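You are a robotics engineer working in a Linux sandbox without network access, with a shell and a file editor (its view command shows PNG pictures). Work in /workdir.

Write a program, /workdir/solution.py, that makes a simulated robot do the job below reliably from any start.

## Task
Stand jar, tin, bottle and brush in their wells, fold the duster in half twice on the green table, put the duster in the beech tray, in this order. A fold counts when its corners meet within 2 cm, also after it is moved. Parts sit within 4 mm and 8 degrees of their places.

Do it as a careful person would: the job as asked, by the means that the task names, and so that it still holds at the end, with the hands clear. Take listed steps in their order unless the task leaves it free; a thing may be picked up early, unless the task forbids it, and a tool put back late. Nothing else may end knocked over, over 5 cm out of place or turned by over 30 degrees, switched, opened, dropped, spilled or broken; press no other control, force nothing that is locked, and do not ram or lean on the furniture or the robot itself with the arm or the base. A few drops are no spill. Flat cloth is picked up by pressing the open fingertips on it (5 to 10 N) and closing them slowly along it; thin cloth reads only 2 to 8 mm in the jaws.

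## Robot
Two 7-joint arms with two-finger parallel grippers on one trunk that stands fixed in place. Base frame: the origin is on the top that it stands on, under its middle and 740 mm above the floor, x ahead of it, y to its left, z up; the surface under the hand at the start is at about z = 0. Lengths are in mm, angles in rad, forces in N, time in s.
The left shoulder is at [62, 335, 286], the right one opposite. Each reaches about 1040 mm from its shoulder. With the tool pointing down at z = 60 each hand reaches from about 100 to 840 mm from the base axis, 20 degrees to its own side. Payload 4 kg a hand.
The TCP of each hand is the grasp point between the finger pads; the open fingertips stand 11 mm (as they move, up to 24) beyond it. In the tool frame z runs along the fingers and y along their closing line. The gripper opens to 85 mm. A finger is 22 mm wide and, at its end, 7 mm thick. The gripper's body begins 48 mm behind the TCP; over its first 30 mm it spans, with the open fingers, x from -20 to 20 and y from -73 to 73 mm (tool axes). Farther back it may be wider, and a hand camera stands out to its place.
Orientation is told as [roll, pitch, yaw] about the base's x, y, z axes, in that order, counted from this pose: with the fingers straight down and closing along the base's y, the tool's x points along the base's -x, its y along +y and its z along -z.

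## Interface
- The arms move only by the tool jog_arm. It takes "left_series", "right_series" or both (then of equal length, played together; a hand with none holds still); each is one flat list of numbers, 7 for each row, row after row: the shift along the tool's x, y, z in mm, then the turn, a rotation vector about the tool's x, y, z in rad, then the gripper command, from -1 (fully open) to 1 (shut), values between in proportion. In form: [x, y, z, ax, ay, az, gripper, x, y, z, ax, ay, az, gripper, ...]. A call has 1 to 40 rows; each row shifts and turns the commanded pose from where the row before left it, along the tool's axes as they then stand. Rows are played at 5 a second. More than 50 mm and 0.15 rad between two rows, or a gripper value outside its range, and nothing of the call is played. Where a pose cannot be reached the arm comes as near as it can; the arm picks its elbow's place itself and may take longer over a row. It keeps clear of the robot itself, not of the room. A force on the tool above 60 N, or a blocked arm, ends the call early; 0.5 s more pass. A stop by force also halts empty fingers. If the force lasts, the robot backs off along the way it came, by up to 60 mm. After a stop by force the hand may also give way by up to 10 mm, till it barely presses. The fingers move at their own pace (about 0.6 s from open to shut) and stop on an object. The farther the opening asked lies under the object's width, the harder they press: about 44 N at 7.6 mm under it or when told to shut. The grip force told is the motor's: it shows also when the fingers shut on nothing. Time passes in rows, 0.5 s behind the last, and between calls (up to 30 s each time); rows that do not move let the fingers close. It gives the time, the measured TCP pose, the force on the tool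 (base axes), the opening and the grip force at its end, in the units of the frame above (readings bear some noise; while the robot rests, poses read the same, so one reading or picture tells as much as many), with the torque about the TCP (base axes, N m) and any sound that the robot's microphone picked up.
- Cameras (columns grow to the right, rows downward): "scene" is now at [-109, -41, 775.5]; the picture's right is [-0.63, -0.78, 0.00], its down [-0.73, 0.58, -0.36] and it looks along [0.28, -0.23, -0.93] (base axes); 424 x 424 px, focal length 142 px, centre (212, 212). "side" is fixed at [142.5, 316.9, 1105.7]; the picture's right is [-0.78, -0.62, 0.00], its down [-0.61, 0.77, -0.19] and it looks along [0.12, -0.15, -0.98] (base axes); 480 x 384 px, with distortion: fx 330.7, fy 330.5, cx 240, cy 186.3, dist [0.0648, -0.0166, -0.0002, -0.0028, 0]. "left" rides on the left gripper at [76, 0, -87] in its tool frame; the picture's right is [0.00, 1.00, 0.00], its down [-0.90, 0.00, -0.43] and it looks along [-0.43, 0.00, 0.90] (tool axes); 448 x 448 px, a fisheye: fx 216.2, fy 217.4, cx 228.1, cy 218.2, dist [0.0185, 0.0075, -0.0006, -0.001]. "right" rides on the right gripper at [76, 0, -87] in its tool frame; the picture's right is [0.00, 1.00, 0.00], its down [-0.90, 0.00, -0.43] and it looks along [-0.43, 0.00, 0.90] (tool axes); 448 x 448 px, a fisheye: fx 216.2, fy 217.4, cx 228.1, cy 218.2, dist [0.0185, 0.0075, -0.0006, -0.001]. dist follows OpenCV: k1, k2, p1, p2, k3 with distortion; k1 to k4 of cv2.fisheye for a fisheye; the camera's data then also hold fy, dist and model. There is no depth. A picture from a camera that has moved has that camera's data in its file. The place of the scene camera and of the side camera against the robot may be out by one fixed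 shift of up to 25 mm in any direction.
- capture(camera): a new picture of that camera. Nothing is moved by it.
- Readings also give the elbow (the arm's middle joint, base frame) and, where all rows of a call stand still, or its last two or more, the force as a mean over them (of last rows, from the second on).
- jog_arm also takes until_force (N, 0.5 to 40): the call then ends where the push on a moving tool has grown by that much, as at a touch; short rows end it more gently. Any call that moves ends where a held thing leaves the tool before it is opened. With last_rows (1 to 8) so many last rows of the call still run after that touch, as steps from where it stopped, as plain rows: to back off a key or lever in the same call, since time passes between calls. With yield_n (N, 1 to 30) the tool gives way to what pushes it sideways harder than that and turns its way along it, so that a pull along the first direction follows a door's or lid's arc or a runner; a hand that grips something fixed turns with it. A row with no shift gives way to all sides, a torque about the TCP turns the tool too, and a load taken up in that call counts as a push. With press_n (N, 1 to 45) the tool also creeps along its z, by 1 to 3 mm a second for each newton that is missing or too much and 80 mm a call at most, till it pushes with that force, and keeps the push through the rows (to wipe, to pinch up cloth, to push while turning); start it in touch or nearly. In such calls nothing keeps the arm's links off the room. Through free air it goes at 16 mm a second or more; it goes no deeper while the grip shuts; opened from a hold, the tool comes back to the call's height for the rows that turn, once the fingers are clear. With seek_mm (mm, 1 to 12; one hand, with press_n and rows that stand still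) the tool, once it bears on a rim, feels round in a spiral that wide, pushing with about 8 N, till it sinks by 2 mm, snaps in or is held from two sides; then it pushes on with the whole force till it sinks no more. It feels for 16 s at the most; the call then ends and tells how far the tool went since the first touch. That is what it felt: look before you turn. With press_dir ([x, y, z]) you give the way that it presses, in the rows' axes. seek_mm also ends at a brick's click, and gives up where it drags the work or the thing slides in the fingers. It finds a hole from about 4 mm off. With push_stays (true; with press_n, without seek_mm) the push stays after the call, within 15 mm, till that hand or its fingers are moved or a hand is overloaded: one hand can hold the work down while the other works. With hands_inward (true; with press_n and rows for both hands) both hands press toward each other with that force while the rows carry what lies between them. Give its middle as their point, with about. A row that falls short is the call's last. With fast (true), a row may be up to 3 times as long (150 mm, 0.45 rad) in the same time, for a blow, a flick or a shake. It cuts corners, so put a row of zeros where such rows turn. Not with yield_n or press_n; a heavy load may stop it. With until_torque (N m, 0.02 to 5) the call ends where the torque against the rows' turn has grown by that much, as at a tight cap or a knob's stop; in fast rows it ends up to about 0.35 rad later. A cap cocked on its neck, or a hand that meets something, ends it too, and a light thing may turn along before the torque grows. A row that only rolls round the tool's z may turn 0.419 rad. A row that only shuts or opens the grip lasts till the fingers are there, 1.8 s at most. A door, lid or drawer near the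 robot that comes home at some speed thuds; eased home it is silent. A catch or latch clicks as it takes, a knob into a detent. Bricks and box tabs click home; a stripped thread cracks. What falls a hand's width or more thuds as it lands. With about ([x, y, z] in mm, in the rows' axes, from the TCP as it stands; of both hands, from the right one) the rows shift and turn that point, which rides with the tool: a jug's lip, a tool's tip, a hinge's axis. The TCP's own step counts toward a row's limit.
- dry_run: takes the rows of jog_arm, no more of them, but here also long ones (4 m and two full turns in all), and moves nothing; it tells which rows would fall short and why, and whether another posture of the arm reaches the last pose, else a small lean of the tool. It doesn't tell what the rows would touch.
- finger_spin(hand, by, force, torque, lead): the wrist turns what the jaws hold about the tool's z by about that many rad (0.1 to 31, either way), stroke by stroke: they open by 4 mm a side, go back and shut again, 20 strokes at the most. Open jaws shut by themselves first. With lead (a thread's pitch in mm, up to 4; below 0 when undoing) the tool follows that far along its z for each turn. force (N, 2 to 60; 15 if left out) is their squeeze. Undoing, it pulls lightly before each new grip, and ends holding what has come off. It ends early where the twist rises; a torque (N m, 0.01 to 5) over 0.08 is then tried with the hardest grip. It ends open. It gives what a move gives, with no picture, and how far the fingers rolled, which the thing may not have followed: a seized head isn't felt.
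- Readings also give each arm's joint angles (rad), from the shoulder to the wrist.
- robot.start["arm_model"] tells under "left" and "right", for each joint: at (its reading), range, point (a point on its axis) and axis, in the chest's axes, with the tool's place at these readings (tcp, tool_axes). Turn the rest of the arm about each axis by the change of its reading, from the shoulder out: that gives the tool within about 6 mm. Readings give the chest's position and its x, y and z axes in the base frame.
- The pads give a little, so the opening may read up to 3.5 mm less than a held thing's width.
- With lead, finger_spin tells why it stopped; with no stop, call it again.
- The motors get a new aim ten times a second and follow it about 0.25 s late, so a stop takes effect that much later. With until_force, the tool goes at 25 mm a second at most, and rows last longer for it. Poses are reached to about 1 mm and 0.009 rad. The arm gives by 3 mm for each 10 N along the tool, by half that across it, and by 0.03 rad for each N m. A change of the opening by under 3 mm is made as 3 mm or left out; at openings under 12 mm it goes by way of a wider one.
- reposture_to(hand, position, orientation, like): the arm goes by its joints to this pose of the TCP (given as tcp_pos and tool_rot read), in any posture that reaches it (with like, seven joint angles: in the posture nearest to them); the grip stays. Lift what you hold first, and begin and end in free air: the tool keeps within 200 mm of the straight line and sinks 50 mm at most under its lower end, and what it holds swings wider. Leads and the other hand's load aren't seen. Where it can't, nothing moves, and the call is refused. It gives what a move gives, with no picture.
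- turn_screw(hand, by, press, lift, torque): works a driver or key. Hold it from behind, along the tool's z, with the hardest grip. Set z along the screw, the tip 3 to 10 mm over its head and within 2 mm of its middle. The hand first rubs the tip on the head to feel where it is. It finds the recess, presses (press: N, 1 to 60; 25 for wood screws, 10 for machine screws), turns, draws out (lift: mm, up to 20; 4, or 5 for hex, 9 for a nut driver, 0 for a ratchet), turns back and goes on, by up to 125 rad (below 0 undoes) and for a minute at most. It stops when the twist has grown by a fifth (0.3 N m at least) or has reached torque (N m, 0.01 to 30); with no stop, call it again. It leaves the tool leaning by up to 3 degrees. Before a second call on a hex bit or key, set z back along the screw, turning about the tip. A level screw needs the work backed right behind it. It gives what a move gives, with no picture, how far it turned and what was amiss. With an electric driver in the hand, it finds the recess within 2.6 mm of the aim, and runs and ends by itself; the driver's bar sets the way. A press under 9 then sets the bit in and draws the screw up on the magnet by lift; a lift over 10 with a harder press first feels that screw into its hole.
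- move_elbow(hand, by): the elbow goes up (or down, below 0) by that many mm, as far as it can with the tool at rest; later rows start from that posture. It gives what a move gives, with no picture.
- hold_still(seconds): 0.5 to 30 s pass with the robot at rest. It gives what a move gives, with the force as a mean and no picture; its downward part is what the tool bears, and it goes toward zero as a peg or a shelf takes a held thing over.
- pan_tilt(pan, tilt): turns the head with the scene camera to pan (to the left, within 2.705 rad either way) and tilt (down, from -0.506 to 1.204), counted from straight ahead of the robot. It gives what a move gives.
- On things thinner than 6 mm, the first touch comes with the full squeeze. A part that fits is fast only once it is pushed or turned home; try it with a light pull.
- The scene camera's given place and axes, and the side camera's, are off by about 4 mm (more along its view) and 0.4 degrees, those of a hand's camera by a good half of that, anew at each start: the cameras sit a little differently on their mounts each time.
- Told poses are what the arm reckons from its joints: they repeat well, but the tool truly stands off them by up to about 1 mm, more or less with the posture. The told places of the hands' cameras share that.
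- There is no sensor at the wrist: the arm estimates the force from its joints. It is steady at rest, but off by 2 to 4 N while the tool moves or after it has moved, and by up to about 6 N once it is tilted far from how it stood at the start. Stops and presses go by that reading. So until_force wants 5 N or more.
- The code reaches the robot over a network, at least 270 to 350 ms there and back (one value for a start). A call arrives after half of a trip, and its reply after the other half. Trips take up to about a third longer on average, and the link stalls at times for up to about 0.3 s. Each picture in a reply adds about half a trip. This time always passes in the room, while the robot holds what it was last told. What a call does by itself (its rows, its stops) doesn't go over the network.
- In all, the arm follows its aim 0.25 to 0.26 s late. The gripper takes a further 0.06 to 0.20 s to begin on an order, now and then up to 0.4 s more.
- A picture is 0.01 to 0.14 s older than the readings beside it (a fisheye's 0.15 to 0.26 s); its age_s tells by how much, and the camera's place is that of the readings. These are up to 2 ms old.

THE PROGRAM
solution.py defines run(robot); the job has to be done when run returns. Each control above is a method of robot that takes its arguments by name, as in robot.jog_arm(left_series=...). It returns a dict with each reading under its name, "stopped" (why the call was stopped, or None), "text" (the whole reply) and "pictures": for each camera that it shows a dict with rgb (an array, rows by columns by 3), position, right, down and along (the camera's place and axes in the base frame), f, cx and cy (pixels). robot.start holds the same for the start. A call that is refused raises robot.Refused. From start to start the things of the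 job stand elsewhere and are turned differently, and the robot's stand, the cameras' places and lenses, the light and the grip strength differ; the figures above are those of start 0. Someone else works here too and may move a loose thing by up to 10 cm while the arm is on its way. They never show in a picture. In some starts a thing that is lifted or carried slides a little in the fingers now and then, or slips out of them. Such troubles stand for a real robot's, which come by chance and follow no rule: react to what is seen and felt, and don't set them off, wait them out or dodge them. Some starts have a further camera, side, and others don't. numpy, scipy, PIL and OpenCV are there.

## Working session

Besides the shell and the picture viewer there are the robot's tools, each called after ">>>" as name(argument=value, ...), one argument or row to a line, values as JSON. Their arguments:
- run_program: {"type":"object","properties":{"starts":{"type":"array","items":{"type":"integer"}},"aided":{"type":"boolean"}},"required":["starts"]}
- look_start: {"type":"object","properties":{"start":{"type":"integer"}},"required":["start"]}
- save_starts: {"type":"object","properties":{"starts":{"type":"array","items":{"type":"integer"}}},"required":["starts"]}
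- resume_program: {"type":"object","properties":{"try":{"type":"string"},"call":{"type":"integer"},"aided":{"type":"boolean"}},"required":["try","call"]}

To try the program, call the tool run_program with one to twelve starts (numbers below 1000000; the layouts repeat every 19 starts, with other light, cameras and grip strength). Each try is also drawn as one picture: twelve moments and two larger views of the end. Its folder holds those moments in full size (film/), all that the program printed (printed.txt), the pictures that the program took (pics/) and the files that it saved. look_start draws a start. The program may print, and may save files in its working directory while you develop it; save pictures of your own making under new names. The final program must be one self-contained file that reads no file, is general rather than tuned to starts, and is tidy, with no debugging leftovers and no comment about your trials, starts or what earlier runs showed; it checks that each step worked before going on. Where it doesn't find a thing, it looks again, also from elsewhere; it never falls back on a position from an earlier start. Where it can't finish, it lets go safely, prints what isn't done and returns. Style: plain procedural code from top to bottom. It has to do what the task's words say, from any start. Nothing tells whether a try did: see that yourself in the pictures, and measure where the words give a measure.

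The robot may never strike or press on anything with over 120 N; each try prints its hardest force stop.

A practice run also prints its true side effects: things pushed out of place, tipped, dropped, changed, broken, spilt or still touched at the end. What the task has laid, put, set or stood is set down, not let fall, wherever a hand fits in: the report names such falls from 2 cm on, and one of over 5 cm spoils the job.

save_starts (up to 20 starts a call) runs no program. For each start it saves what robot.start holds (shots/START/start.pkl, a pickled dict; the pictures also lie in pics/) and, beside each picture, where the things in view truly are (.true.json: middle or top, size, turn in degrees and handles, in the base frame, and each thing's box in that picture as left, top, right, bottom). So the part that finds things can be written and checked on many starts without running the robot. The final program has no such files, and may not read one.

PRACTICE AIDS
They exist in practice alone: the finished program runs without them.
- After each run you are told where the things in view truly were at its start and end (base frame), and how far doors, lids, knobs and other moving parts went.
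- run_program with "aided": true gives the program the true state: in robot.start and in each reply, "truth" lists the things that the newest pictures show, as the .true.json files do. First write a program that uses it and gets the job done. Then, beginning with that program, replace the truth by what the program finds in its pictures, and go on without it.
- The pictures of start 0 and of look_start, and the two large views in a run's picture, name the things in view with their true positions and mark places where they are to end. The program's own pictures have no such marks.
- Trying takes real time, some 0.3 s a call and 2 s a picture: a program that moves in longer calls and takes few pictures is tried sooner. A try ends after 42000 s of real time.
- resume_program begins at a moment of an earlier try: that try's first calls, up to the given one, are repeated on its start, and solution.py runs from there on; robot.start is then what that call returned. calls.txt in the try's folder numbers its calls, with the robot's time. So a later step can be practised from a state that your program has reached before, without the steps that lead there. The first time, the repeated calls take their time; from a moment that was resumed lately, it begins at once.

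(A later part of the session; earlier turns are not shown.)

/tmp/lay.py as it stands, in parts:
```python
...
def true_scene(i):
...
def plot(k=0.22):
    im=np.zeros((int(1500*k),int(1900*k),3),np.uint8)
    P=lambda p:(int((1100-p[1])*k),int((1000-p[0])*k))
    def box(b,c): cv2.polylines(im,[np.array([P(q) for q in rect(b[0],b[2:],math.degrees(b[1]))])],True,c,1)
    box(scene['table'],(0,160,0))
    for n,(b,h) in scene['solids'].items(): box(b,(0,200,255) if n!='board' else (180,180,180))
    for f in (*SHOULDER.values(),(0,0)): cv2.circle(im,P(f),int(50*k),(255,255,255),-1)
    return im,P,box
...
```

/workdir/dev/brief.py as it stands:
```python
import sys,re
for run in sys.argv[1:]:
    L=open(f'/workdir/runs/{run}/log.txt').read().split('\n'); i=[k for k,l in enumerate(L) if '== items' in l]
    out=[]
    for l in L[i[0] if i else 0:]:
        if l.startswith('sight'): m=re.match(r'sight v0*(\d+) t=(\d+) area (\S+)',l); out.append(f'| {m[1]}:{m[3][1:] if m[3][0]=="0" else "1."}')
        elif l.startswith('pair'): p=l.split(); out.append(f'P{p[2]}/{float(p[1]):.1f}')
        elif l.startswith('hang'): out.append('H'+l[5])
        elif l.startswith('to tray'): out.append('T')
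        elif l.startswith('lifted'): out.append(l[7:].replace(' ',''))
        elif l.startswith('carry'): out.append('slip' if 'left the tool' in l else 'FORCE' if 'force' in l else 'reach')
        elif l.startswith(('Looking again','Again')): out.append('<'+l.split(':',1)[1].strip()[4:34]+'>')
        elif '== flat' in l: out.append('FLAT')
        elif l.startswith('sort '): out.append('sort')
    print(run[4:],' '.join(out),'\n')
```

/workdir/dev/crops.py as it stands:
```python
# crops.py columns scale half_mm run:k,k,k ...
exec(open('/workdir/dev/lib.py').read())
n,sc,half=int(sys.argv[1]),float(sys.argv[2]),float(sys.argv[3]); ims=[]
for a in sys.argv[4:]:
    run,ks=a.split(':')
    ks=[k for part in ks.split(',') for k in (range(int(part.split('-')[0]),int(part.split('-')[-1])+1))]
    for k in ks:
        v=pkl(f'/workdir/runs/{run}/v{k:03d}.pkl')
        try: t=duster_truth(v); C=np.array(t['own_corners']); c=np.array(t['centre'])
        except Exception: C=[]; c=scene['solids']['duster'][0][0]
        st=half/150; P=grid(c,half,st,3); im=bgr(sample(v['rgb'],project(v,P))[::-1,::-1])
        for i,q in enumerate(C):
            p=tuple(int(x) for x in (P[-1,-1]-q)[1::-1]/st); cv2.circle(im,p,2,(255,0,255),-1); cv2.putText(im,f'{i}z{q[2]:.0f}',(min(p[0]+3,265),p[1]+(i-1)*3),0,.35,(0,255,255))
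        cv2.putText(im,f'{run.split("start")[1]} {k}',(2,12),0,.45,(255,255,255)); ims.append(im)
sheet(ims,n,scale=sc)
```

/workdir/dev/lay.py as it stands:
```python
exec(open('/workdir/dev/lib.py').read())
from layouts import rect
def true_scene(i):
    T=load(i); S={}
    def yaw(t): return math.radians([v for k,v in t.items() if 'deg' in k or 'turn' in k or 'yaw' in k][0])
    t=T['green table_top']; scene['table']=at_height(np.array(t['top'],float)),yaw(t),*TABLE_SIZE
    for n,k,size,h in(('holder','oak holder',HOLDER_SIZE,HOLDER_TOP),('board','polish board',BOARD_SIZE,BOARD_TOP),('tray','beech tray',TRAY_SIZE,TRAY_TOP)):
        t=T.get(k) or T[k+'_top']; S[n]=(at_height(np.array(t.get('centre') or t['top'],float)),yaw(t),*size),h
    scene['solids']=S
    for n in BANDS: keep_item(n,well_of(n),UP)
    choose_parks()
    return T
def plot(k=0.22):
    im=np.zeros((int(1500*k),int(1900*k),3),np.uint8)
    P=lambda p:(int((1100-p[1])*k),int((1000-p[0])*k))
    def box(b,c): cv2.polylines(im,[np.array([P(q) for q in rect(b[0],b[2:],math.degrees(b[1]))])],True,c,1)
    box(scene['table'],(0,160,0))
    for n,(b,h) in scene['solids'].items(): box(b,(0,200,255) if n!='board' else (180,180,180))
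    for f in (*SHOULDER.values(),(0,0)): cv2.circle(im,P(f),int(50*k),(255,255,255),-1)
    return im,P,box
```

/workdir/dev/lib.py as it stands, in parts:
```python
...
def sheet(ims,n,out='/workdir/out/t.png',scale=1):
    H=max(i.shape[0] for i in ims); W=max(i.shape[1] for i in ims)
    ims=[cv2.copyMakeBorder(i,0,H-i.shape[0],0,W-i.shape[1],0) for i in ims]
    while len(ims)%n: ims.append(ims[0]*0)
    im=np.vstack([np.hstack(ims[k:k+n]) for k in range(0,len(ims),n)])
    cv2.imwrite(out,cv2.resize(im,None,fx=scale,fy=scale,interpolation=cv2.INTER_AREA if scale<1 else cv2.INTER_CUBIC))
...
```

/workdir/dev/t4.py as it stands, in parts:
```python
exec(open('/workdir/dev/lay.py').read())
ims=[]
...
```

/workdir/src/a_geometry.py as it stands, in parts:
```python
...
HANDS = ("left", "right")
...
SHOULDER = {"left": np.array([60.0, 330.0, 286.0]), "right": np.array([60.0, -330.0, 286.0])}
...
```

```bash
cd /workdir; cat src/d_vision.py src/e_survey.py
```

```text
# ---------------------------------------------------------------- cameras

# The felt's red, green and blue against its green, as logarithms.
FELT_COLOUR = np.array([-0.245, 0.0, -0.175])


def project(view, points):
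    """The pixels (column, row) of points of the base frame."""
    x, y, z = np.moveaxis((np.asarray(points, float) - view["position"]) @ view["axes"], -1, 0)
    if view.get("model") == "fisheye":
        radius = np.hypot(x, y) + 1e-9
        angle = np.arctan2(radius, z)
        scale = angle * np.polyval([*view["dist"][::-1], 1], np.minimum(angle, 1.5) ** 2) / radius
    else:
        scale = 1 / np.maximum(z, 1e-3)
    return np.stack([view["f"] * x * scale + view["cx"], view.get("fy", view["f"]) * y * scale + view["cy"]], -1)


def sample(image, pixels):
    """The image's values at these pixels; 0 outside it."""
    flat = np.clip(pixels, -9, 9999).reshape(-1, 2).astype(np.float32)
    padded = np.zeros(((len(flat) // 1024 + 1) * 1024, 2), np.float32)
    padded[:len(flat)] = flat
    values = cv2.remap(image, padded.reshape(-1, 1024, 2), None, cv2.INTER_LINEAR)
    return values.reshape(len(padded), *image.shape[2:])[:len(flat)].reshape(pixels.shape[:-1] + image.shape[2:])


def make_view(picture, camera):
    """A picture with its camera's data, and a mask of the part that the robot does not hide."""
    view = dict(picture, camera=camera, position=np.array(picture["position"], float),
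                axes=Rotation.from_matrix(np.stack([picture[k] for k in ("right", "down", "along")], 1)).as_matrix(),
                rgb=np.asarray(picture["rgb"])[..., :3].astype(np.float32))
    rows, columns = view["rgb"].shape[:2]
    free = np.zeros((rows, columns), np.uint8)
    free[2:-2, 2:-2] = 1
    if camera in HANDS:
        row, column = np.mgrid[:rows, :columns]
        free[np.hypot(row - view["cy"], column - view["cx"]) > 1.1 * view["f"]] = 0
        low, aside = (row - view["cy"]) / view["f"], np.abs(column - view["cx"]) / view["f"]
        between_fingers = (aside < opening_of(camera) / 270 - 0.02) & (low < 0.5)
        free[(low > 0.07 + 0.6 * np.maximum(aside - 0.55, 0)) & ~between_fingers] = 0
        view["tool"] = pose_of(camera)[1]
        view["position"] += view["tool"] @ scene.get((camera, "mount"), np.zeros(3))
    balls = [(ball[:3], ball[3]) for ball in MAST if camera in HANDS]
    for hand in HANDS:
        balls += list(zip(*arm_balls(hand, pose_of(hand))))[:9 if hand == camera else None]
    for middle, radius in balls:
        way = middle - view["position"]
        if way @ view["axes"][:, 2] > 1.5 * radius:
            rim = circle_edges(middle, unit(way), 1.15 * radius)[:, 0]
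            cv2.fillConvexPoly(free, np.clip(project(view, rim), -3000, 3000).astype(np.int32), 0)
    view["free"] = free.astype(np.float32)
    if "table" in scene:
        balance_colours(view)
    view.update(colours_of(view["rgb"]))
    return view


def balance_colours(view):
    """Take the camera's colour cast out of a view, going by the felt."""
    points = grid(scene["table"][0], 750, 10).reshape(-1, 3)
    points = points[(box_distance(points, scene["table"]) < -50) & (unit(points - view["position"])[:, 2] < -0.6)]
    pixels = project(view, points)
    logs = np.log(sample(view["rgb"], pixels[sample(view["free"], pixels) > 0.9]) + 6)
    casts = logs - logs[:, 1:2] - FELT_COLOUR
    casts = casts[norm(casts) < 0.25]
    if len(casts) > 400:
        scene[view["camera"], "cast"] = np.median(casts, 0)
    view["rgb"] = np.maximum((view["rgb"] + 6) * np.exp(-scene.get((view["camera"], "cast"), 0.0)) - 6, 0).astype(np.float32)


def capture(camera):
    return make_view(arm["robot"].capture(camera=camera)["pictures"][camera], camera)


def above(value, limit, softness):
    """A soft step from 0 to 1 where the value passes the limit."""
    return 0.5 + 0.5 * np.tanh((value - limit) / softness)


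def colours_of(rgb):
    """For each colour that matters here, how surely (0 to 1) each pixel shows it."""
    red, light, blue = np.moveaxis(np.log(rgb + 6), -1, 0)
    red, blue = red - light, blue - light
    plain = above(red, -0.09, 0.04) * above(-red, -0.2, 0.06) * above(blue, -0.33, 0.08) * above(-blue, -0.1, 0.05)
    return {"felt": above(-red, 0.14, 0.07) * above(-blue, -0.05, 0.06) * above(blue - red, -0.1, 0.1),
            "wood": above(red, 0.04, 0.07) * above(red - blue, 0.25, 0.1),
            "blue": above(blue, 0.1, 0.06) * above(blue - red, 0.25, 0.1),
            "red": above(red, 0.5, 0.15) * above(red + blue, 0.4, 0.15),
            "yellow": above(-blue - 1.6 * red, 0.22, 0.1) * above(red, -0.06, 0.04) * above(light, 4.3, 0.2),
            "amber": above(red, 0.3, 0.1) * above(-red - blue, -0.45, 0.15) * above(-light, -4.9, 0.2),
            "pale": plain * above(light, 4.65, 0.15),
            "black": plain * above(-light, -4.7, 0.15),
            "dark": above(-light, -4.45, 0.2)}


def look_at(target, distance, hands=HANDS, slant=0.0, side=None, spin=None):
    """Take a picture with a hand's camera this far from the target.

    As nearly as the arm can, it looks down at this slant, from this side, with the hand spun this far.
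    """
    facings, leans, sides = (a.ravel() for a in np.meshgrid(np.arange(20) * np.pi / 10, [0.0, 0.1, 0.2, 0.35, 0.55, 0.75],
                                                            np.arange(12) * np.pi / 6))
    best = None
    for hand in hands:
        bearing = angle_of(target - SHOULDER[hand])
        axes = tool_axes(bearing + facings, leans[:, None] * heading(bearing + sides))
        poses = target - axes[..., 2] * distance - axes @ CAMERA_AT, axes
        points, spins = in_base(poses, np.concatenate([hand_hull(85), arm[hand, "load"]])), wrap(facings)
        costs = (3 * pose_cost(hand, poses) + np.abs(leans - slant)
                 + tight(np.minimum(things_gap(points), points[..., 2].min(-1)), 15, 30)
                 + 0.03 * np.abs(spins - to_polar(hand, pose_of(hand))[5]) + norm(poses[0] - pose_of(hand)[0]) / 5000
                 + (0.1 * spins ** 2 if spin is None else 0.5 * np.abs(spins - spin))
                 + (0 if side is None else 0.2 * np.abs(wrap(bearing + sides - side))))
        index = np.argmin(costs)
        if best is None or costs[index] < best[0]:
            best = costs[index], hand, (poses[0][index], axes[index])
    cost, hand, pose = best
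    if cost > 4:
        raise Trouble("no camera can be brought there")
    go(hand, pose, opening=None if len(arm[hand, "load"]) else 85.0)
    return capture(hand)


def grid(middle, half, step, z=0.0):
    """Points of a level square; the first index runs along x, the second along y."""
    steps = np.arange(-half, half + step / 2, step)
    return at_height(np.stack(np.meshgrid(middle[0] + steps, middle[1] + steps, indexing="ij"), -1), z)


def seen_from_above(views, points, *colours, spread=0):
    """How surely these points show each colour, as a mean over the views that see them; 0 where none does."""
    total, weights = 0.0, 0.0
    for view in views:
        pixels, way = project(view, points), points - view["position"]
        weight = sample(view["free"], pixels) * (view["f"] * unit(way)[..., 2] / norm(way)) ** 4
        images = [ndimage.maximum_filter(view[colour], 1 + 2 * spread) for colour in colours]
        total, weights = total + np.array([sample(image, pixels) for image in images]) * weight, weights + weight
    return total / (weights + 1e-6)


def inside(along, beside, length, width, step=4.0):
    """1 inside a rectangle and 0 outside it, with a soft edge."""
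    return (np.clip((length / 2 - np.abs(along)) / step + 0.5, 0, 1)
            * np.clip((width / 2 - np.abs(beside)) / step + 0.5, 0, 1))


def best_match(maps, points, areas, reach, angles, allowed=True):
    """Slide and turn a pattern, one area for each map, to where the maps' means over the areas are greatest."""
    step = points[1, 0, 0] - points[0, 0, 0]
    offsets = grid((0, 0), step * math.ceil(reach / step), step)
    best = (-np.inf, None, None)
    for angle in angles:
        kernels = areas(offsets @ heading(angle), offsets @ across(heading(angle)))
        score = sum(cv2.filter2D(values.astype(np.float32), -1, (kernel / kernel.sum()).astype(np.float32),
                                 borderType=cv2.BORDER_CONSTANT) for values, kernel in zip(maps, kernels)) / len(maps)
        score = np.where(allowed, score, -1)
        index = np.unravel_index(np.argmax(score), score.shape)
        if score[index] > best[0]:
            best = float(score[index]), points[index], float(angle)
    return best


def circle_edges(middle, axis, radius):
    """Points round a circle, and its direction at each."""
    first = unit(np.cross(axis, [0.3, 0.5, 0.8]))
    angles = np.linspace(0, 2 * np.pi, int(1.5 * radius) + 8, endpoint=False)[:, None]
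    spokes = np.cos(angles) * first + np.sin(angles) * np.cross(axis, first)
    return np.stack([middle + radius * spokes, np.cross(axis, spokes)], 1)


def box_edges(box, z):
    """Points round a level rectangle, and its direction at each."""
    middle, angle, length, width = box
    edges = []
    for quarter, (long, wide) in enumerate([(length, width), (width, length)] * 2):
        way = heading(angle + quarter * np.pi / 2)
        edges += [(at_height(middle, z) + way * s + across(way) * wide / 2, way) for s in np.arange(2 - long / 2, long / 2, 4)]
    return np.array(edges)


def snap(view, edges, pivot, reach, swing=0.0, rise=False):
    """Shift a thing's edges, and turn them about the pivot, until they lie on steps of colour.

    Gives the mean contrast across the edges, the shift and the turn.
    """
    edges = edges[sample(view["free"], project(view, edges[:, 0])) > 0.9]
    if len(edges) < 12:
        return 0.0, np.zeros(3), 0.0
    rays = edges[:, 0] - view["position"]
    sideways = unit(np.cross(edges[:, 1], rays)) * norm(rays)[:, None] / view["f"]
    sides = edges[:, 0] - pivot + np.array([sideways, -sideways])
    image = cv2.GaussianBlur(np.sqrt(view["rgb"]), (0, 0), 0.6)

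    def contrast(shifts, angle):
        values = sample(image, project(view, sides @ turn(UP * angle).T + pivot + shifts[:, None, None]))
        return np.log1p(norm(values[:, 0] - values[:, 1])).mean(-1)

    shifts = grid((0, 0), reach, 1.0).reshape(-1, 3)
    angles = np.linspace(-swing, swing, 1 + 2 * math.ceil(swing * norm(sides).max() / 2))
    table = np.array([contrast(shifts, angle) for angle in angles])
    row, column = np.unravel_index(np.argmax(table), table.shape)
    start, scale = np.r_[shifts[column], angles[row]], np.array([1, 1, 2.0 * rise, 0.01 * (swing > 0)])
    fit = minimize(lambda p: -contrast((start + p * scale)[None, :3], start[3] + p[3] * scale[3])[0], np.zeros(4),
                   method="Nelder-Mead", options=dict(initial_simplex=np.eye(5, 4), xatol=0.03, fatol=1e-4))
    found = start + fit.x * scale
    return -fit.fun, found[:3], found[3]


# ---------------------------------------------------------------- the table and what stands on it

TABLE_SIZE, TABLE_BORDER = (1400.0, 800.0), 25.0
HOLDER_SIZE, HOLDER_TOP, WELL_FLOOR = (205.0, 68.0), 28.0, 8.0
BOARD_SIZE, BOARD_TOP = (210.0, 100.0), 8.0
TRAY_SIZE, TRAY_TOP, TRAY_FLOOR = (205.0, 205.0), 26.0, 4.0

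# The four things from foot to top, as bands: (height at its start, at its end, radius at its start, at its end, colour).
BANDS = {"jar": [(0, 41, 23, 23, "pale"), (41, 54, 22, 22, "black")],
         "tin": [(0, 19, 19, 19, "yellow"), (19, 43, 19, 19, "pale"), (43, 60, 19, 19, "yellow"), (60, 69, 18, 18, "pale")],
         "bottle": [(0, 18, 15, 15, "amber"), (18, 46, 15, 15, "pale"), (46, 56, 15, 15, "amber"),
                    (56, 68, 15, 8, "amber"), (68, 84, 9, 9, "black")],
         "brush": [(0, 52, 11, 11, "red"), (52, 63, 9, 9, None), (63, 84, 9, 12, "pale"), (84, 90, 12, 10, "pale")]}
RADIUS = {name: bands[0][2] for name, bands in BANDS.items()}
HEIGHT = {name: bands[-1][1] for name, bands in BANDS.items()}
WELL_AT = {"jar": -69.9, "tin": -14.7, "bottle": 33.8, "brush": 77.2}


def find_table(views, angles):
    """Fit the table's felt into the views."""
    length, width = np.array(TABLE_SIZE) - 2 * TABLE_BORDER
    points = grid((0, 0), 1300, 10)
    felt, wood = seen_from_above(views, points, "felt", "wood")
    score, middle, angle = best_match([felt - wood], points, lambda a, b: [inside(a, b, length, width, 10)], 790, angles)
    if score < 0.3:
        raise Trouble("the green table is not in view")
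    scene["table"] = middle, angle, *TABLE_SIZE


def keep_box(name, match, size, height, least):
    score, middle, angle = match
    if score < least:
        raise Trouble(f"the {name} is not in view")
    scene["solids"][name] = (at_height(middle), angle, *size), height


def move_holder(middle, angle):
    """Note the holder's place, and that of the things in it."""
    filled = [name for name in BANDS if in_well(name)]
    scene["solids"]["holder"] = (at_height(middle), angle, *HOLDER_SIZE), HOLDER_TOP
    for name in filled:
        keep_item(name, well_of(name), UP)


def find_holder(views, middle, half):
    """Find the holder: a wooden bar with four dark wells, with felt round it."""
    def areas(along, beside):
        wells = sum(np.clip((RADIUS[name] - np.hypot(along - at, beside)) / 3 + 0.5, 0, 1) for name, at in WELL_AT.items())
        top = inside(along, beside, *HOLDER_SIZE)
        return top - wells, wells, inside(along, beside, *np.add(HOLDER_SIZE, 30)) - top

    points = grid(middle, half, 3, HOLDER_TOP)
    felt, wood, dark = seen_from_above(views, points, "felt", "wood", "dark")
    filled = any(in_well(name) for name in BANDS)
    angles = scene["solids"]["holder"][0][1] + np.radians(np.arange(-40, 41, 4)) if filled else np.radians(np.arange(0, 360, 4))
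    score, middle, angle = best_match([wood * (1 - dark), dark * (1 - felt), felt], points, areas, 130, angles)
    if score < (0.4 if filled else 0.5):
        raise Trouble("the holder is not in view")
    move_holder(middle, angle)


def find_board(views, middle, half):
    """Find the board: a pale top with a narrow wooden rim."""
    def areas(along, beside):
        top, whole = inside(along, beside, *np.subtract(BOARD_SIZE, 10)), inside(along, beside, *BOARD_SIZE)
        return top, whole - top, inside(along, beside, *np.add(BOARD_SIZE, 24)) - whole

    points = grid(middle, half, 3, BOARD_TOP)
    felt, wood, pale = seen_from_above(views, points, "felt", "wood", "pale")
    match = best_match([pale - felt, wood, felt], points, areas, 135, np.radians(np.arange(0, 180, 3)))
    keep_box("board", match, BOARD_SIZE, BOARD_TOP, 0.4)


def find_tray(views, middle, half):
    """Find the tray: a square of light wood with felt, the duster or the table's border round it."""
    def areas(along, beside):
        whole = inside(along, beside, *TRAY_SIZE)
        return whole, inside(along, beside, *np.add(TRAY_SIZE, 24)) - whole

    points = grid(middle, half, 3, TRAY_TOP - 6)
    felt, wood, pale, dark, blue = seen_from_above(views, points, "felt", "wood", "pale", "dark", "blue")
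    depth = -box_distance(points, scene["table"])
    maps = np.minimum(wood + pale, 1) * (1 - dark) - felt, np.where(depth < TABLE_BORDER + 10, 0.7, np.minimum(felt + blue, 1))
    match = best_match(maps, points, areas, 165, np.radians(np.arange(0, 90, 2)), depth > 70)
    keep_box("tray", match, TRAY_SIZE, TRAY_TOP, 0.55)


def largest_part(mask):
    labels, count = ndimage.label(mask)
    return labels == 1 + np.argmax(np.bincount(labels.ravel(), minlength=count + 2)[1:])


def find_duster(views, middle, half):
    """Find the box that holds the duster: the largest blue patch on the table."""
    points = grid(middle, half, 5, 15)
    blue = (seen_from_above(views, points, "blue")[0] > 0.5) & (box_distance(points, scene["table"]) < 0)
    blue = largest_part(ndimage.binary_closing(blue & (feet_gap(points) > 5), iterations=3))
    if blue.sum() < 200:
        raise Trouble("the duster is not in view")
    centre, size, degrees = cv2.minAreaRect(points[blue][:, :2].astype(np.float32))
    scene["solids"]["duster"] = (at_height(centre), math.radians(degrees), *size), 80.0


def well_of(name):
    middle, angle = scene["solids"]["holder"][0][:2]
    return at_height(middle + heading(angle) * WELL_AT[name], WELL_FLOOR)


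def fit_holder(view, reach=8.0, rise=False):
    """Fit the holder's rim and its empty wells to a close view. Gives the contrast, the middle of its top and its angle."""
    box = scene["solids"]["holder"][0]
    edges = [circle_edges(at_height(well_of(name), HOLDER_TOP), UP, RADIUS[name] + 1) for name in BANDS if not in_well(name)]
    middle = at_height(box[0], HOLDER_TOP)
    contrast, shift, angle = snap(view, np.concatenate(edges + [box_edges(box, HOLDER_TOP)]), middle, reach, reach / 130, rise)
    return contrast, middle + shift, box[1] + angle


def ground(points, margin=0.0):
    """The height of what a thing would rest on at these points, leaving the wells aside."""
    under = [box_distance(points, scene["solids"][name][0]) < margin for name in ("holder", "board", "tray")]
    return np.select(under, [HOLDER_TOP, BOARD_TOP, TRAY_FLOOR], 0.0)


def lying_foot(name, middles, axis):
    """The middle of the thing's foot when it lies along the axis with its middle over these points."""
    under = [ground(middles + axis * s * HEIGHT[name]) for s in (-0.35, 0, 0.35)]
    return at_height(middles, np.maximum(under[1], (under[0] + under[2]) / 2) + RADIUS[name]) - axis * HEIGHT[name] / 2


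def in_well(name):
    return name in scene and scene[name][1][2] > 0.9 and norm((scene[name][0] - well_of(name))[:2]) < 7


def keep_item(name, foot, axis):
    """Note where a thing stands or lies: the middle of its foot, and the way to its top."""
    scene[name] = foot, axis
    width, lying = 2 * RADIUS[name], axis[2] < 0.5
    box = foot + axis * HEIGHT[name] / 2, angle_of(axis), HEIGHT[name] if lying else width, width
    scene["solids"][name] = box, foot[2] + (RADIUS[name] if lying else HEIGHT[name])


def item_scores(name, views, feet, axis):
    """How well (0 to 1) the views show the thing's colours on it and not beside it, were its foot at these places."""
    bands = [band for band in BANDS[name] if band[4]]
    totals, weights = ({band[4]: 0.0 for band in bands} for _ in range(2))
    top, top_radius = feet + axis * HEIGHT[name], bands[-1][3]
    for view in views:
        way = view["position"] - (feet + top) / 2
        along = unit(way) @ axis
        toward = unit(unit(way) - axis * along[:, None])
        side = np.cross(axis, toward)
        spokes = np.array([toward + side, toward * 1.4, toward - side]) / 1.4
        beyond = top + 7 * axis - toward * (top_radius + 5) * along[:, None]
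        patches = [([top + spokes * top_radius * s for s in (-0.7, 0.7)],
                    [beyond, top + side * (top_radius + 6), top - side * (top_radius + 6)],
                    bands[-1][4], np.maximum(along, 0) ** 2)]
        for low, high, wide, narrow, colour in bands:
            on = [feet + axis * (low + (high - low) * s) + spokes * (wide + (narrow - wide) * s) for s in (0.25, 0.75)]
            off = [feet + axis * (low + high) / 2 + side * (wide + 6) * s for s in (-1, 1)] + [beyond] * (high == HEIGHT[name])
            patches.append((on, off, colour, (1 - along ** 2) * (high - low) / 20))
        for on, off, colour, size in patches:
            on = np.concatenate(on)
            pixels = project(view, on)
            weight = sample(view["free"], pixels) * size * (400 / norm(way)) ** 4
            weight *= (on[..., 2] > HOLDER_TOP) | (box_distance(on, scene["solids"]["holder"][0]) > 0)
            spill = sample(view[colour], project(view, off)).mean(0)
            totals[colour] += np.sum(sample(view[colour], pixels) * weight, 0) * (1 - 0.6 * spill)
            weights[colour] += np.sum(weight, 0)
    return np.prod([totals[colour] / (weights[colour] + 0.2) + 0.01 for colour in totals], 0) ** (1 / len(totals))


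def find_item(name, views, middle, half):
    """Find one of the four things, standing or lying."""
    points = grid(middle, half, 4).reshape(-1, 3)
    points = points[(box_distance(points, scene["table"]) < 10) & (feet_gap(points) > 15)]
    for other in BANDS:
        if other != name and other in scene:
            points = points[box_distance(points, scene["solids"][other][0]) > 0]
    feet = at_height(points, np.where(norm((points - well_of(name))[:, :2]) < 12, WELL_FLOOR, ground(points, 6.0)))
    scores = item_scores(name, views, feet, UP)
    best = scores.max(), feet[np.argmax(scores)], UP
    middles = feet + UP * RADIUS[name]
    likely = np.prod(seen_from_above(views, middles, *{band[4] for band in BANDS[name] if band[4]}, spread=7), 0)
    middles = middles[np.argsort(-likely)[:600]]
    for axis in heading(np.radians(np.arange(0, 360, 10))):
        feet = lying_foot(name, middles, axis)
        scores = item_scores(name, views, feet, axis)
        if scores.max() > best[0]:
            best = scores.max(), feet[np.argmax(scores)], axis
    if best[0] < 0.3:
        raise Trouble(f"the {name} is not in view")
    keep_item(name, *best[1:])
    return best[0]


def fit_item(name, view, reach=8.0):
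    """Fit the thing's outline and bands to a close view. Gives the contrast, its foot and its axis."""
    foot, axis = scene[name]
    heights, radii = np.array([[band[:2], band[2:4]] for band in BANDS[name]], float).transpose(1, 0, 2).reshape(2, -1)
    middle = foot + axis * HEIGHT[name] / 2
    edges = [circle_edges(foot + axis * z, axis, r) for z, r in sorted(set(zip(heights, radii)))]
    side = np.cross(axis, unit(middle - view["position"]))
    if norm(side) > 0.35:
        edges += [[(foot + axis * z + sign * unit(side) * np.interp(z, heights, radii), axis)
                   for z in np.arange(2, HEIGHT[name], 3)] for sign in (-1, 1)]
    edges = np.concatenate(edges)
    sight = edges[:, :1] + unit(view["position"] - edges[:, :1]) * np.arange(2, 100, 2)[:, None] - foot
    hidden = norm(np.cross(sight, axis)) < np.interp(sight @ axis, heights, radii, left=0, right=0) - 0.3
    sunk = (edges[:, 0, 2] < HOLDER_TOP) & (box_distance(edges[:, 0], scene["solids"]["holder"][0]) < 0)
    contrast, shift, angle = snap(view, edges[~hidden.any(1) & ~sunk], middle, reach, 0.25 * (axis[2] < 0.5))
    axis = turn(UP * angle) @ axis
    return contrast, middle + shift - axis * HEIGHT[name] / 2, axis


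def sweep_table():
    """Pictures of all of the table that the hands can reach."""
    views = []
    for hand in HANDS:
        outermost = to_polar(hand, scene["park"][hand])[0]
        for bearing in np.linspace(-SIDE[hand] * 0.9, min(1.3, abs(outermost)) * SIDE[hand], 3):
            pose = from_polar(hand, [bearing, 370, 400, -0.15, 0, 0])
            if box_distance(pose[0], scene["table"]) < 60:
                go(hand, pose, opening=85.0)
                views.append(capture(hand))
    return views


def survey():
    """Find everything on the table."""
    views = sweep_table()
    find_table(views, scene["table"][1] + np.radians(np.arange(-3, 3.1, 0.75)))
    middle = scene["table"][0]
    for find in (find_holder, find_board, find_tray, find_duster):
        find(views, middle, 750)
    board = scene["solids"]["board"][0][0]
    for hand in HANDS[::-1]:
        views.append(look_at(board + UP * 30, 320, slant=0.55, side=angle_of(SHOULDER[hand] - board)))
    loose = [name for name in ("tin", "brush", "jar", "bottle") if not in_well(name)]
    for name in loose:
        scene.pop(name, None)
    for name in loose:
        find_item(name, views, middle, 750)
        scene[name, "views"] = views


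def begin(robot):
    """Take in the state at the start and bring both arms to their parks."""
    arm.clear()
    scene.clear()
    arm["robot"], scene["solids"] = robot, {}
    note(robot.start)
    for hand in HANDS:
        arm[hand, "opening"], arm[hand, "load"] = 85.0, NO_LOAD
    views = [make_view(picture, camera) for camera, picture in robot.start["pictures"].items() if camera != "side"]
    find_table(views, np.radians(np.arange(0, 180, 1.5)))
    choose_parks()
    for hand in sorted(HANDS, key=lambda h: -SIDE[h] * pose_of(h)[0][1]):
        reposture(hand, scene["park"][hand])
```

```bash
cd /workdir; args=""; for r in runs/035_* runs/031_start17 runs/031_start7 runs/031_start9; do k=$(ls $r/s0*.png 2>/dev/null | head -1 | sed 's/.*s0*\([0-9]*\).png/\1/'); [ -n "$k" ] && args="$args $(basename $r):$k"; done; echo $args; python dev/crops.py 5 1 130 $args; python dev/brief.py $(ls runs | grep ^035) | cut -c1-420
```

```text
035_start1:42 035_start10:28 035_start11:31 035_start14:28 035_start2:52 035_start4:31 035_start5:31 031_start17:44 031_start9:32
start0 <jar is not where it was.> <right hand was stopped on its > <jar is not where it was.> sort sort <left hand cannot get there.> 

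start1 | 42:.19 Hl [0.0] <left hand has not caught the d> | 43:.19 Hr [3.6] | 44:.35 Hr [2.8] | 45:.33 P148/2.4 [2.0,2.8] | 46:.48 P206/1.6 [1.6,3.2] | 47:.86 P206/1.1 [2.0,2.0] | 48:.91 P204/0.6 [2.4,2.8] | 49:.95 P200/0.8 [2.0,0.0] <right hand has not caught the > | 51:.99 P206/1.0 [2.4,2.0] | 52:.98 P206/0.9 [2.0,2.0] | 53:.97 P200/0.9 [2.0,2.0] | 54:.96 P200/0.9 [2.0,2.4] | 55:.99 FLAT P273/0.1 [2.4,2.0] | 56:.53

start10 | 28:.15 Hl [2.4] | 29:.33 P108/6.4 [1.9,0.0] <left hand has not caught the d> | 30:.34 Hr [2.4] | 31:.38 P156/2.0 [3.2,2.4] | 32:.67 P184/2.2 [2.4,1.9] | 33:.80 P196/1.7 [1.9,3.2] | 34:.77 P196/1.8 [2.7,1.9] sort | 35:.93 P196/0.9 [1.9,1.9] | 36:.91 P204/0.7 [1.6,3.2] | 37:.98 P204/0.8 [2.4,2.4] | 38:.97 P206/1.0 [2.4,1.9] | 39:1. FLAT P274/0.1 [2.4,2.4] | 40:.53 P112/0.3 [0.0,2.7] <left hand has not caught 

start11 | 31:.18 Hl [2.3] | 32:.37 Hr [1.9] | 33:.41 P200/1.2 [2.3,2.3] | 34:.94 P200/1.2 [1.5,1.9] | 35:1. P204/1.3 [2.3,2.3] | 36:.99 P200/1.3 [1.5,1.9] reach | 37:.96 P206/2.8 sort sort <left hand cannot get there.> | 38:.97 P196/2.7 [2.3,1.9] | 39:.94 P204/1.3 [1.9,2.7] | 40:.96 P204/1.4 [4.9,1.9] | 41:.96 P206/1.4 [1.9,1.9] | 42:.97 FLAT P272/0.2 [2.3,2.3] | 43:.52 P111/0.1 [3.4,1.9] | 45:.28 T [1.9] | 46:.31 | 

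start13  

start14 | 28:.17 Hl [2.0] | 29:.39 P184/6.2 [2.4,4.4] reach reach reach reach reach reach | 31:.26 P172/4.5 [5.6,2.8] reach | 32:.33 Hr [2.4] | 33:.40 P206/4.3 [1.6,3.2] | 34:.72 P136/4.5 [3.2,2.0] | 35:.85 P180/4.3 [2.8,2.0] reach | 36:.91 P164/5.2 [2.4,2.4] reach reach reach reach | 38:.45 P152/6.1 sort sort <left hand cannot get there.> | 39:.45 P152/5.6 sort sort <left hand cannot get there.> | 40:.45 P148/6.0 so

start2 | 52:.15 Hr sort sort <right hand cannot get there.> | 53:.15 Hr sort sort <right hand cannot get there.> | 54:.15 Hr sort sort <right hand cannot get there.> | 55:.15 Hr sort sort <right hand cannot get there.> | 56:.15 Hr sort sort <right hand cannot get there.> | 57:.15 Hr sort sort <right hand cannot get there.> | 58:.15 Hr sort sort <right hand cannot get there.> | 59:.15 Hr sort sort <right hand cannot g

start3  

start4 | 31:.15 Hl [2.0] | 32:.54 P196/4.7 [2.0,2.0] sort | 33:.91 P200/3.8 [1.6,2.0] | 34:.87 P196/2.7 [2.0,2.0] | 35:.94 P200/4.1 [2.0,2.0] | 36:.92 P200/4.2 [2.0,1.6] | 37:.93 P206/4.2 [2.4,2.0] | 38:.98 FLAT P272/1.9 [2.8,2.4] | 39:.53 P111/7.6 sort sort <right hand cannot get there> | 40:.53 P200/4.1 [2.0,2.0] sort | 41:.98 P192/3.0 [2.0,2.0] | 42:.90 P200/3.9 [2.0,2.0] reach | 43:.97 P196/2.7 [2.0,1.6] | 44:1. 

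start5 | 31:.23 Hl [2.9] | 33:.34 P206/3.2 sort sort [2.2,1.4] | 34:.63 P152/2.2 [2.2,2.5] | 35:.82 P204/1.1 [2.2,2.5] | 36:.85 P200/1.3 [2.2,2.5] | 37:.86 P200/1.3 [0.0,2.5] <left hand has not caught the d> | 39:.86 P200/1.3 [0.7,2.5] slip | 40:.37 P124/2.8 [2.5,2.2] | 41:.63 P144/2.3 [1.4,6.5] | 42:.68 P206/2.5 [2.5,2.2] reach reach reach reach | 43:.99 P206/1.1 [2.5,1.4] | 44:.99 P204/1.0 [2.2,1.4] | 45:.99 P200/1

start7  

start9  
```

View /workdir/out/t.png

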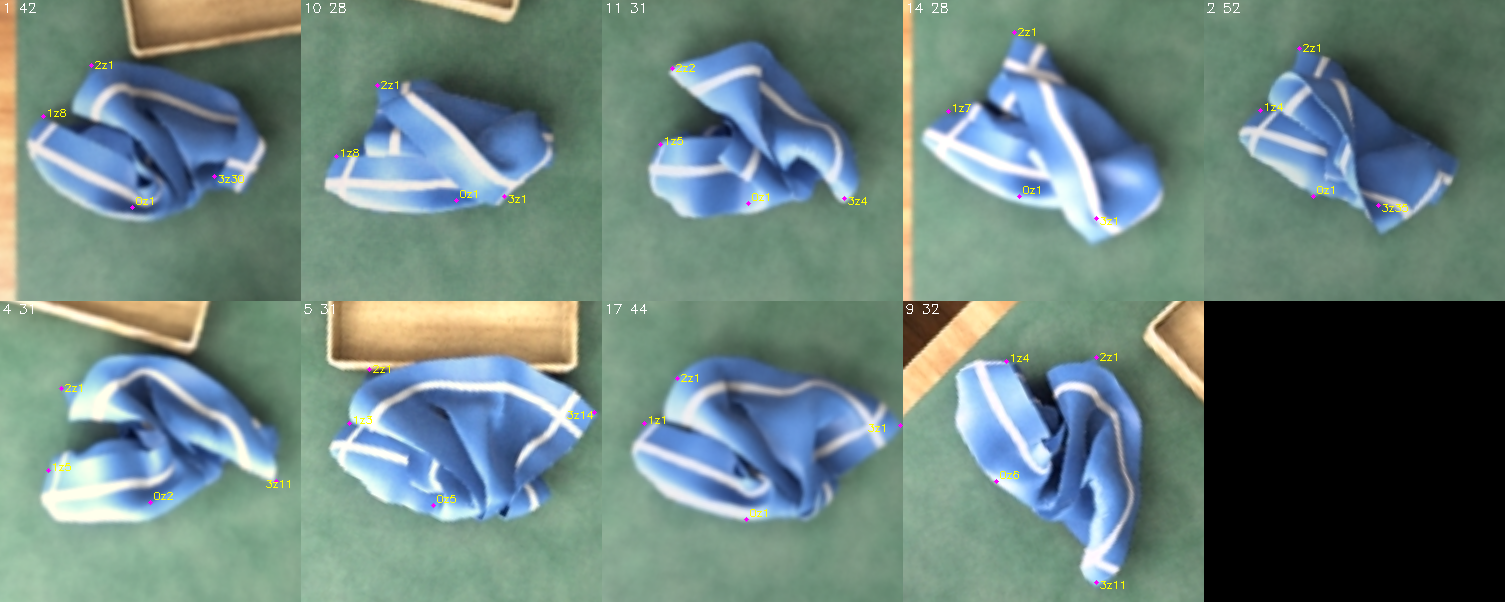

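```bash
cd /workdir; cat dev/corners.py; python dev/crops.py 7 0.72 215 035_start1:44-50 035_start10:31-37 035_start11:32-35 035_start4:32-34 035_start5:33-39 035_start14:29,31-36
```

```text
import sys,re,ast,numpy as np
from scipy.optimize import least_squares
def inward(C):
    "how far each corner is drawn in, from sides and diagonals"
    Q=np.array([[-155,-155],[155,-155],[155,155],[-155,155.]]); best=None
    for m in (1,-1):
        def res(p):
            c,s=np.cos(p[2]),np.sin(p[2]); return (Q*[1,m]@np.array([[c,s],[-s,c]])+p[:2]-C[:,:2])
        d=C[1]-C[0]
        f=least_squares(lambda p:res(p).ravel(),[*C[:,:2].mean(0),np.arctan2(d[1],d[0])],loss='cauchy',f_scale=4)
        if best is None or f.cost<best[0]: best=f.cost,np.linalg.norm(res(f.x),axis=1)
    return best[1]
if __name__=='__main__':
  for run in sys.argv[1:]:
    L=open(f'/workdir/runs/{run}/log.txt').read().split('\n'); out=[]
    for i,l in enumerate(L):
        m=re.match(r'sight v0*(\d+) t=(\d+) area (\S+)',l)
        if m and L[i+1].startswith('   true'):
            C=np.array(ast.literal_eval(re.search(r'\[\[.*?\]\]',L[i+1])[0]))
            if float(m[3])>.85: out.append(m[1]+':'+','.join(f'{d:.0f}'+(f'^{z:.0f}' if z>2 else '') for d,z in zip(inward(C),C[:,2])))
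            else: out.append('.')
    print(run[4:],' '.join(out))
```

View /workdir/out/t.png

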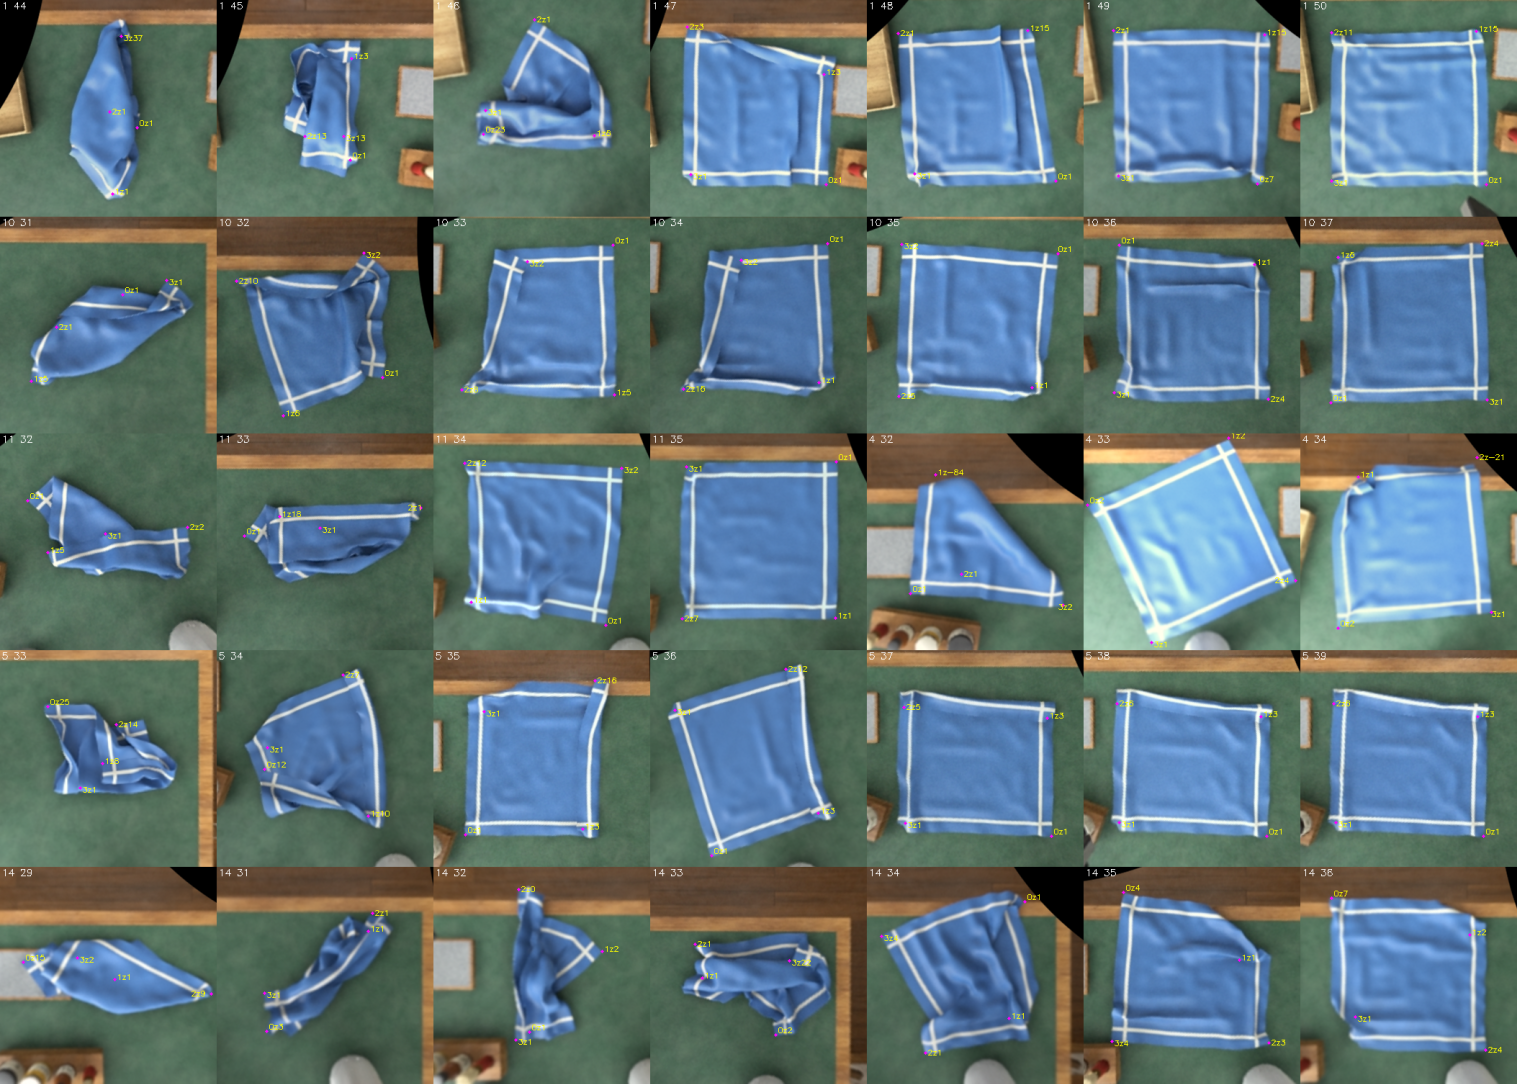

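```bash
cd /workdir; cat > dev/t6.py <<'EOF'
exec(open('/workdir/dev/lay.py').read())
ims=[]
for i in range(19):
    T=true_scene(i); im,P,box=plot(.2)
    d=T['duster']; cv2.circle(im,P(d['centre']),16,(255,80,0),-1)
    for h in HANDS: cv2.circle(im,P(SHOULDER[h]),int(720*.2),(70,70,70),1)
    cv2.putText(im,str(i),(3,14),0,.5,(255,255,255)); ims.append(im[:,:])
sheet(ims,5,scale=.85)
EOF
python dev/t6.py; cat dev/t4.py | cut -c1-200
```

```text
exec(open('/workdir/dev/lay.py').read())
ims=[]
for i in [int(a) for a in sys.argv[1:]]:
    T=true_scene(i); t=time.time(); im,P,box=plot(0.26)
    scene['solids']['duster']=(np.array([0,0,0.]),0,1,1),60
    # a start: the best hang lane
    hang=412
    ends,ways,costs=lanes(hang+20,190,['left'])
    waists = [ends - ways * 0.6 * hang + across(ways) * aside for aside in (-100, 100)]
    costs = costs + sum(reach_cost(each, waist) for each in HANDS for waist in waists) / 2
    ends, ways, costs = best_lanes(ends, ways, costs + reach_cost('left', ends) + reach_cost('left', ends - ways * hang), 4)
    k=np.argmin(costs); e,w=ends[k],ways[k]; out=[costs[k]]
    box((e-w*hang/2,angle_of(w),hang,190),(120,60,60))
    ps=[]
    for sg in (1,-1):
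        a=e-w*370; u=unit(w+across(w)*0.6*sg); b=a+u*200
        ps.append(plan_pair((a,b),(u,-u),-across(u)*sg,266,278,370,0.,next_fold_cost))
    out+=[q['cost'] for q in ps]; p=min(ps,key=lambda q:q['cost'])
    def show(p,L,W,c):
        box((p['middle'],angle_of(p['way']),L,W),c)
        for h,cc in zip(HANDS,((0,0,255),(0,255,0))): cv2.circle(im,P(tips_of(p['paths'][h])[-1]),3,cc,-1)
    if np.isfinite(p['cost']):
        show(p,310,310,(255,100,0)); w=p['way']
        sq=np.array([p['middle']+133*(w*s+across(w)*r) for s,r in((1,1),(-1,1),(-1,-1),(1,-1))])
        p=plan_first_fold(sq); out.append(p['cost'])
    if np.isfinite(p['cost']):
        show(p,155,310,(255,255,0)); w=p['way']
        p=plan_second_fold(p['middle']-w*59,p['middle']+w*59); out.append(p['cost'])
    if np.isfinite(p['cost']): show(p,155,155,(255,0,255))
    print(i,np.round(out,2),round(time.time()-t),flush=True); cv2.putText(im,str(i),(5,15),0,.6,(255,255,255)); ims.append(im[40:330])
sheet(ims,4,scale=0.9)
```

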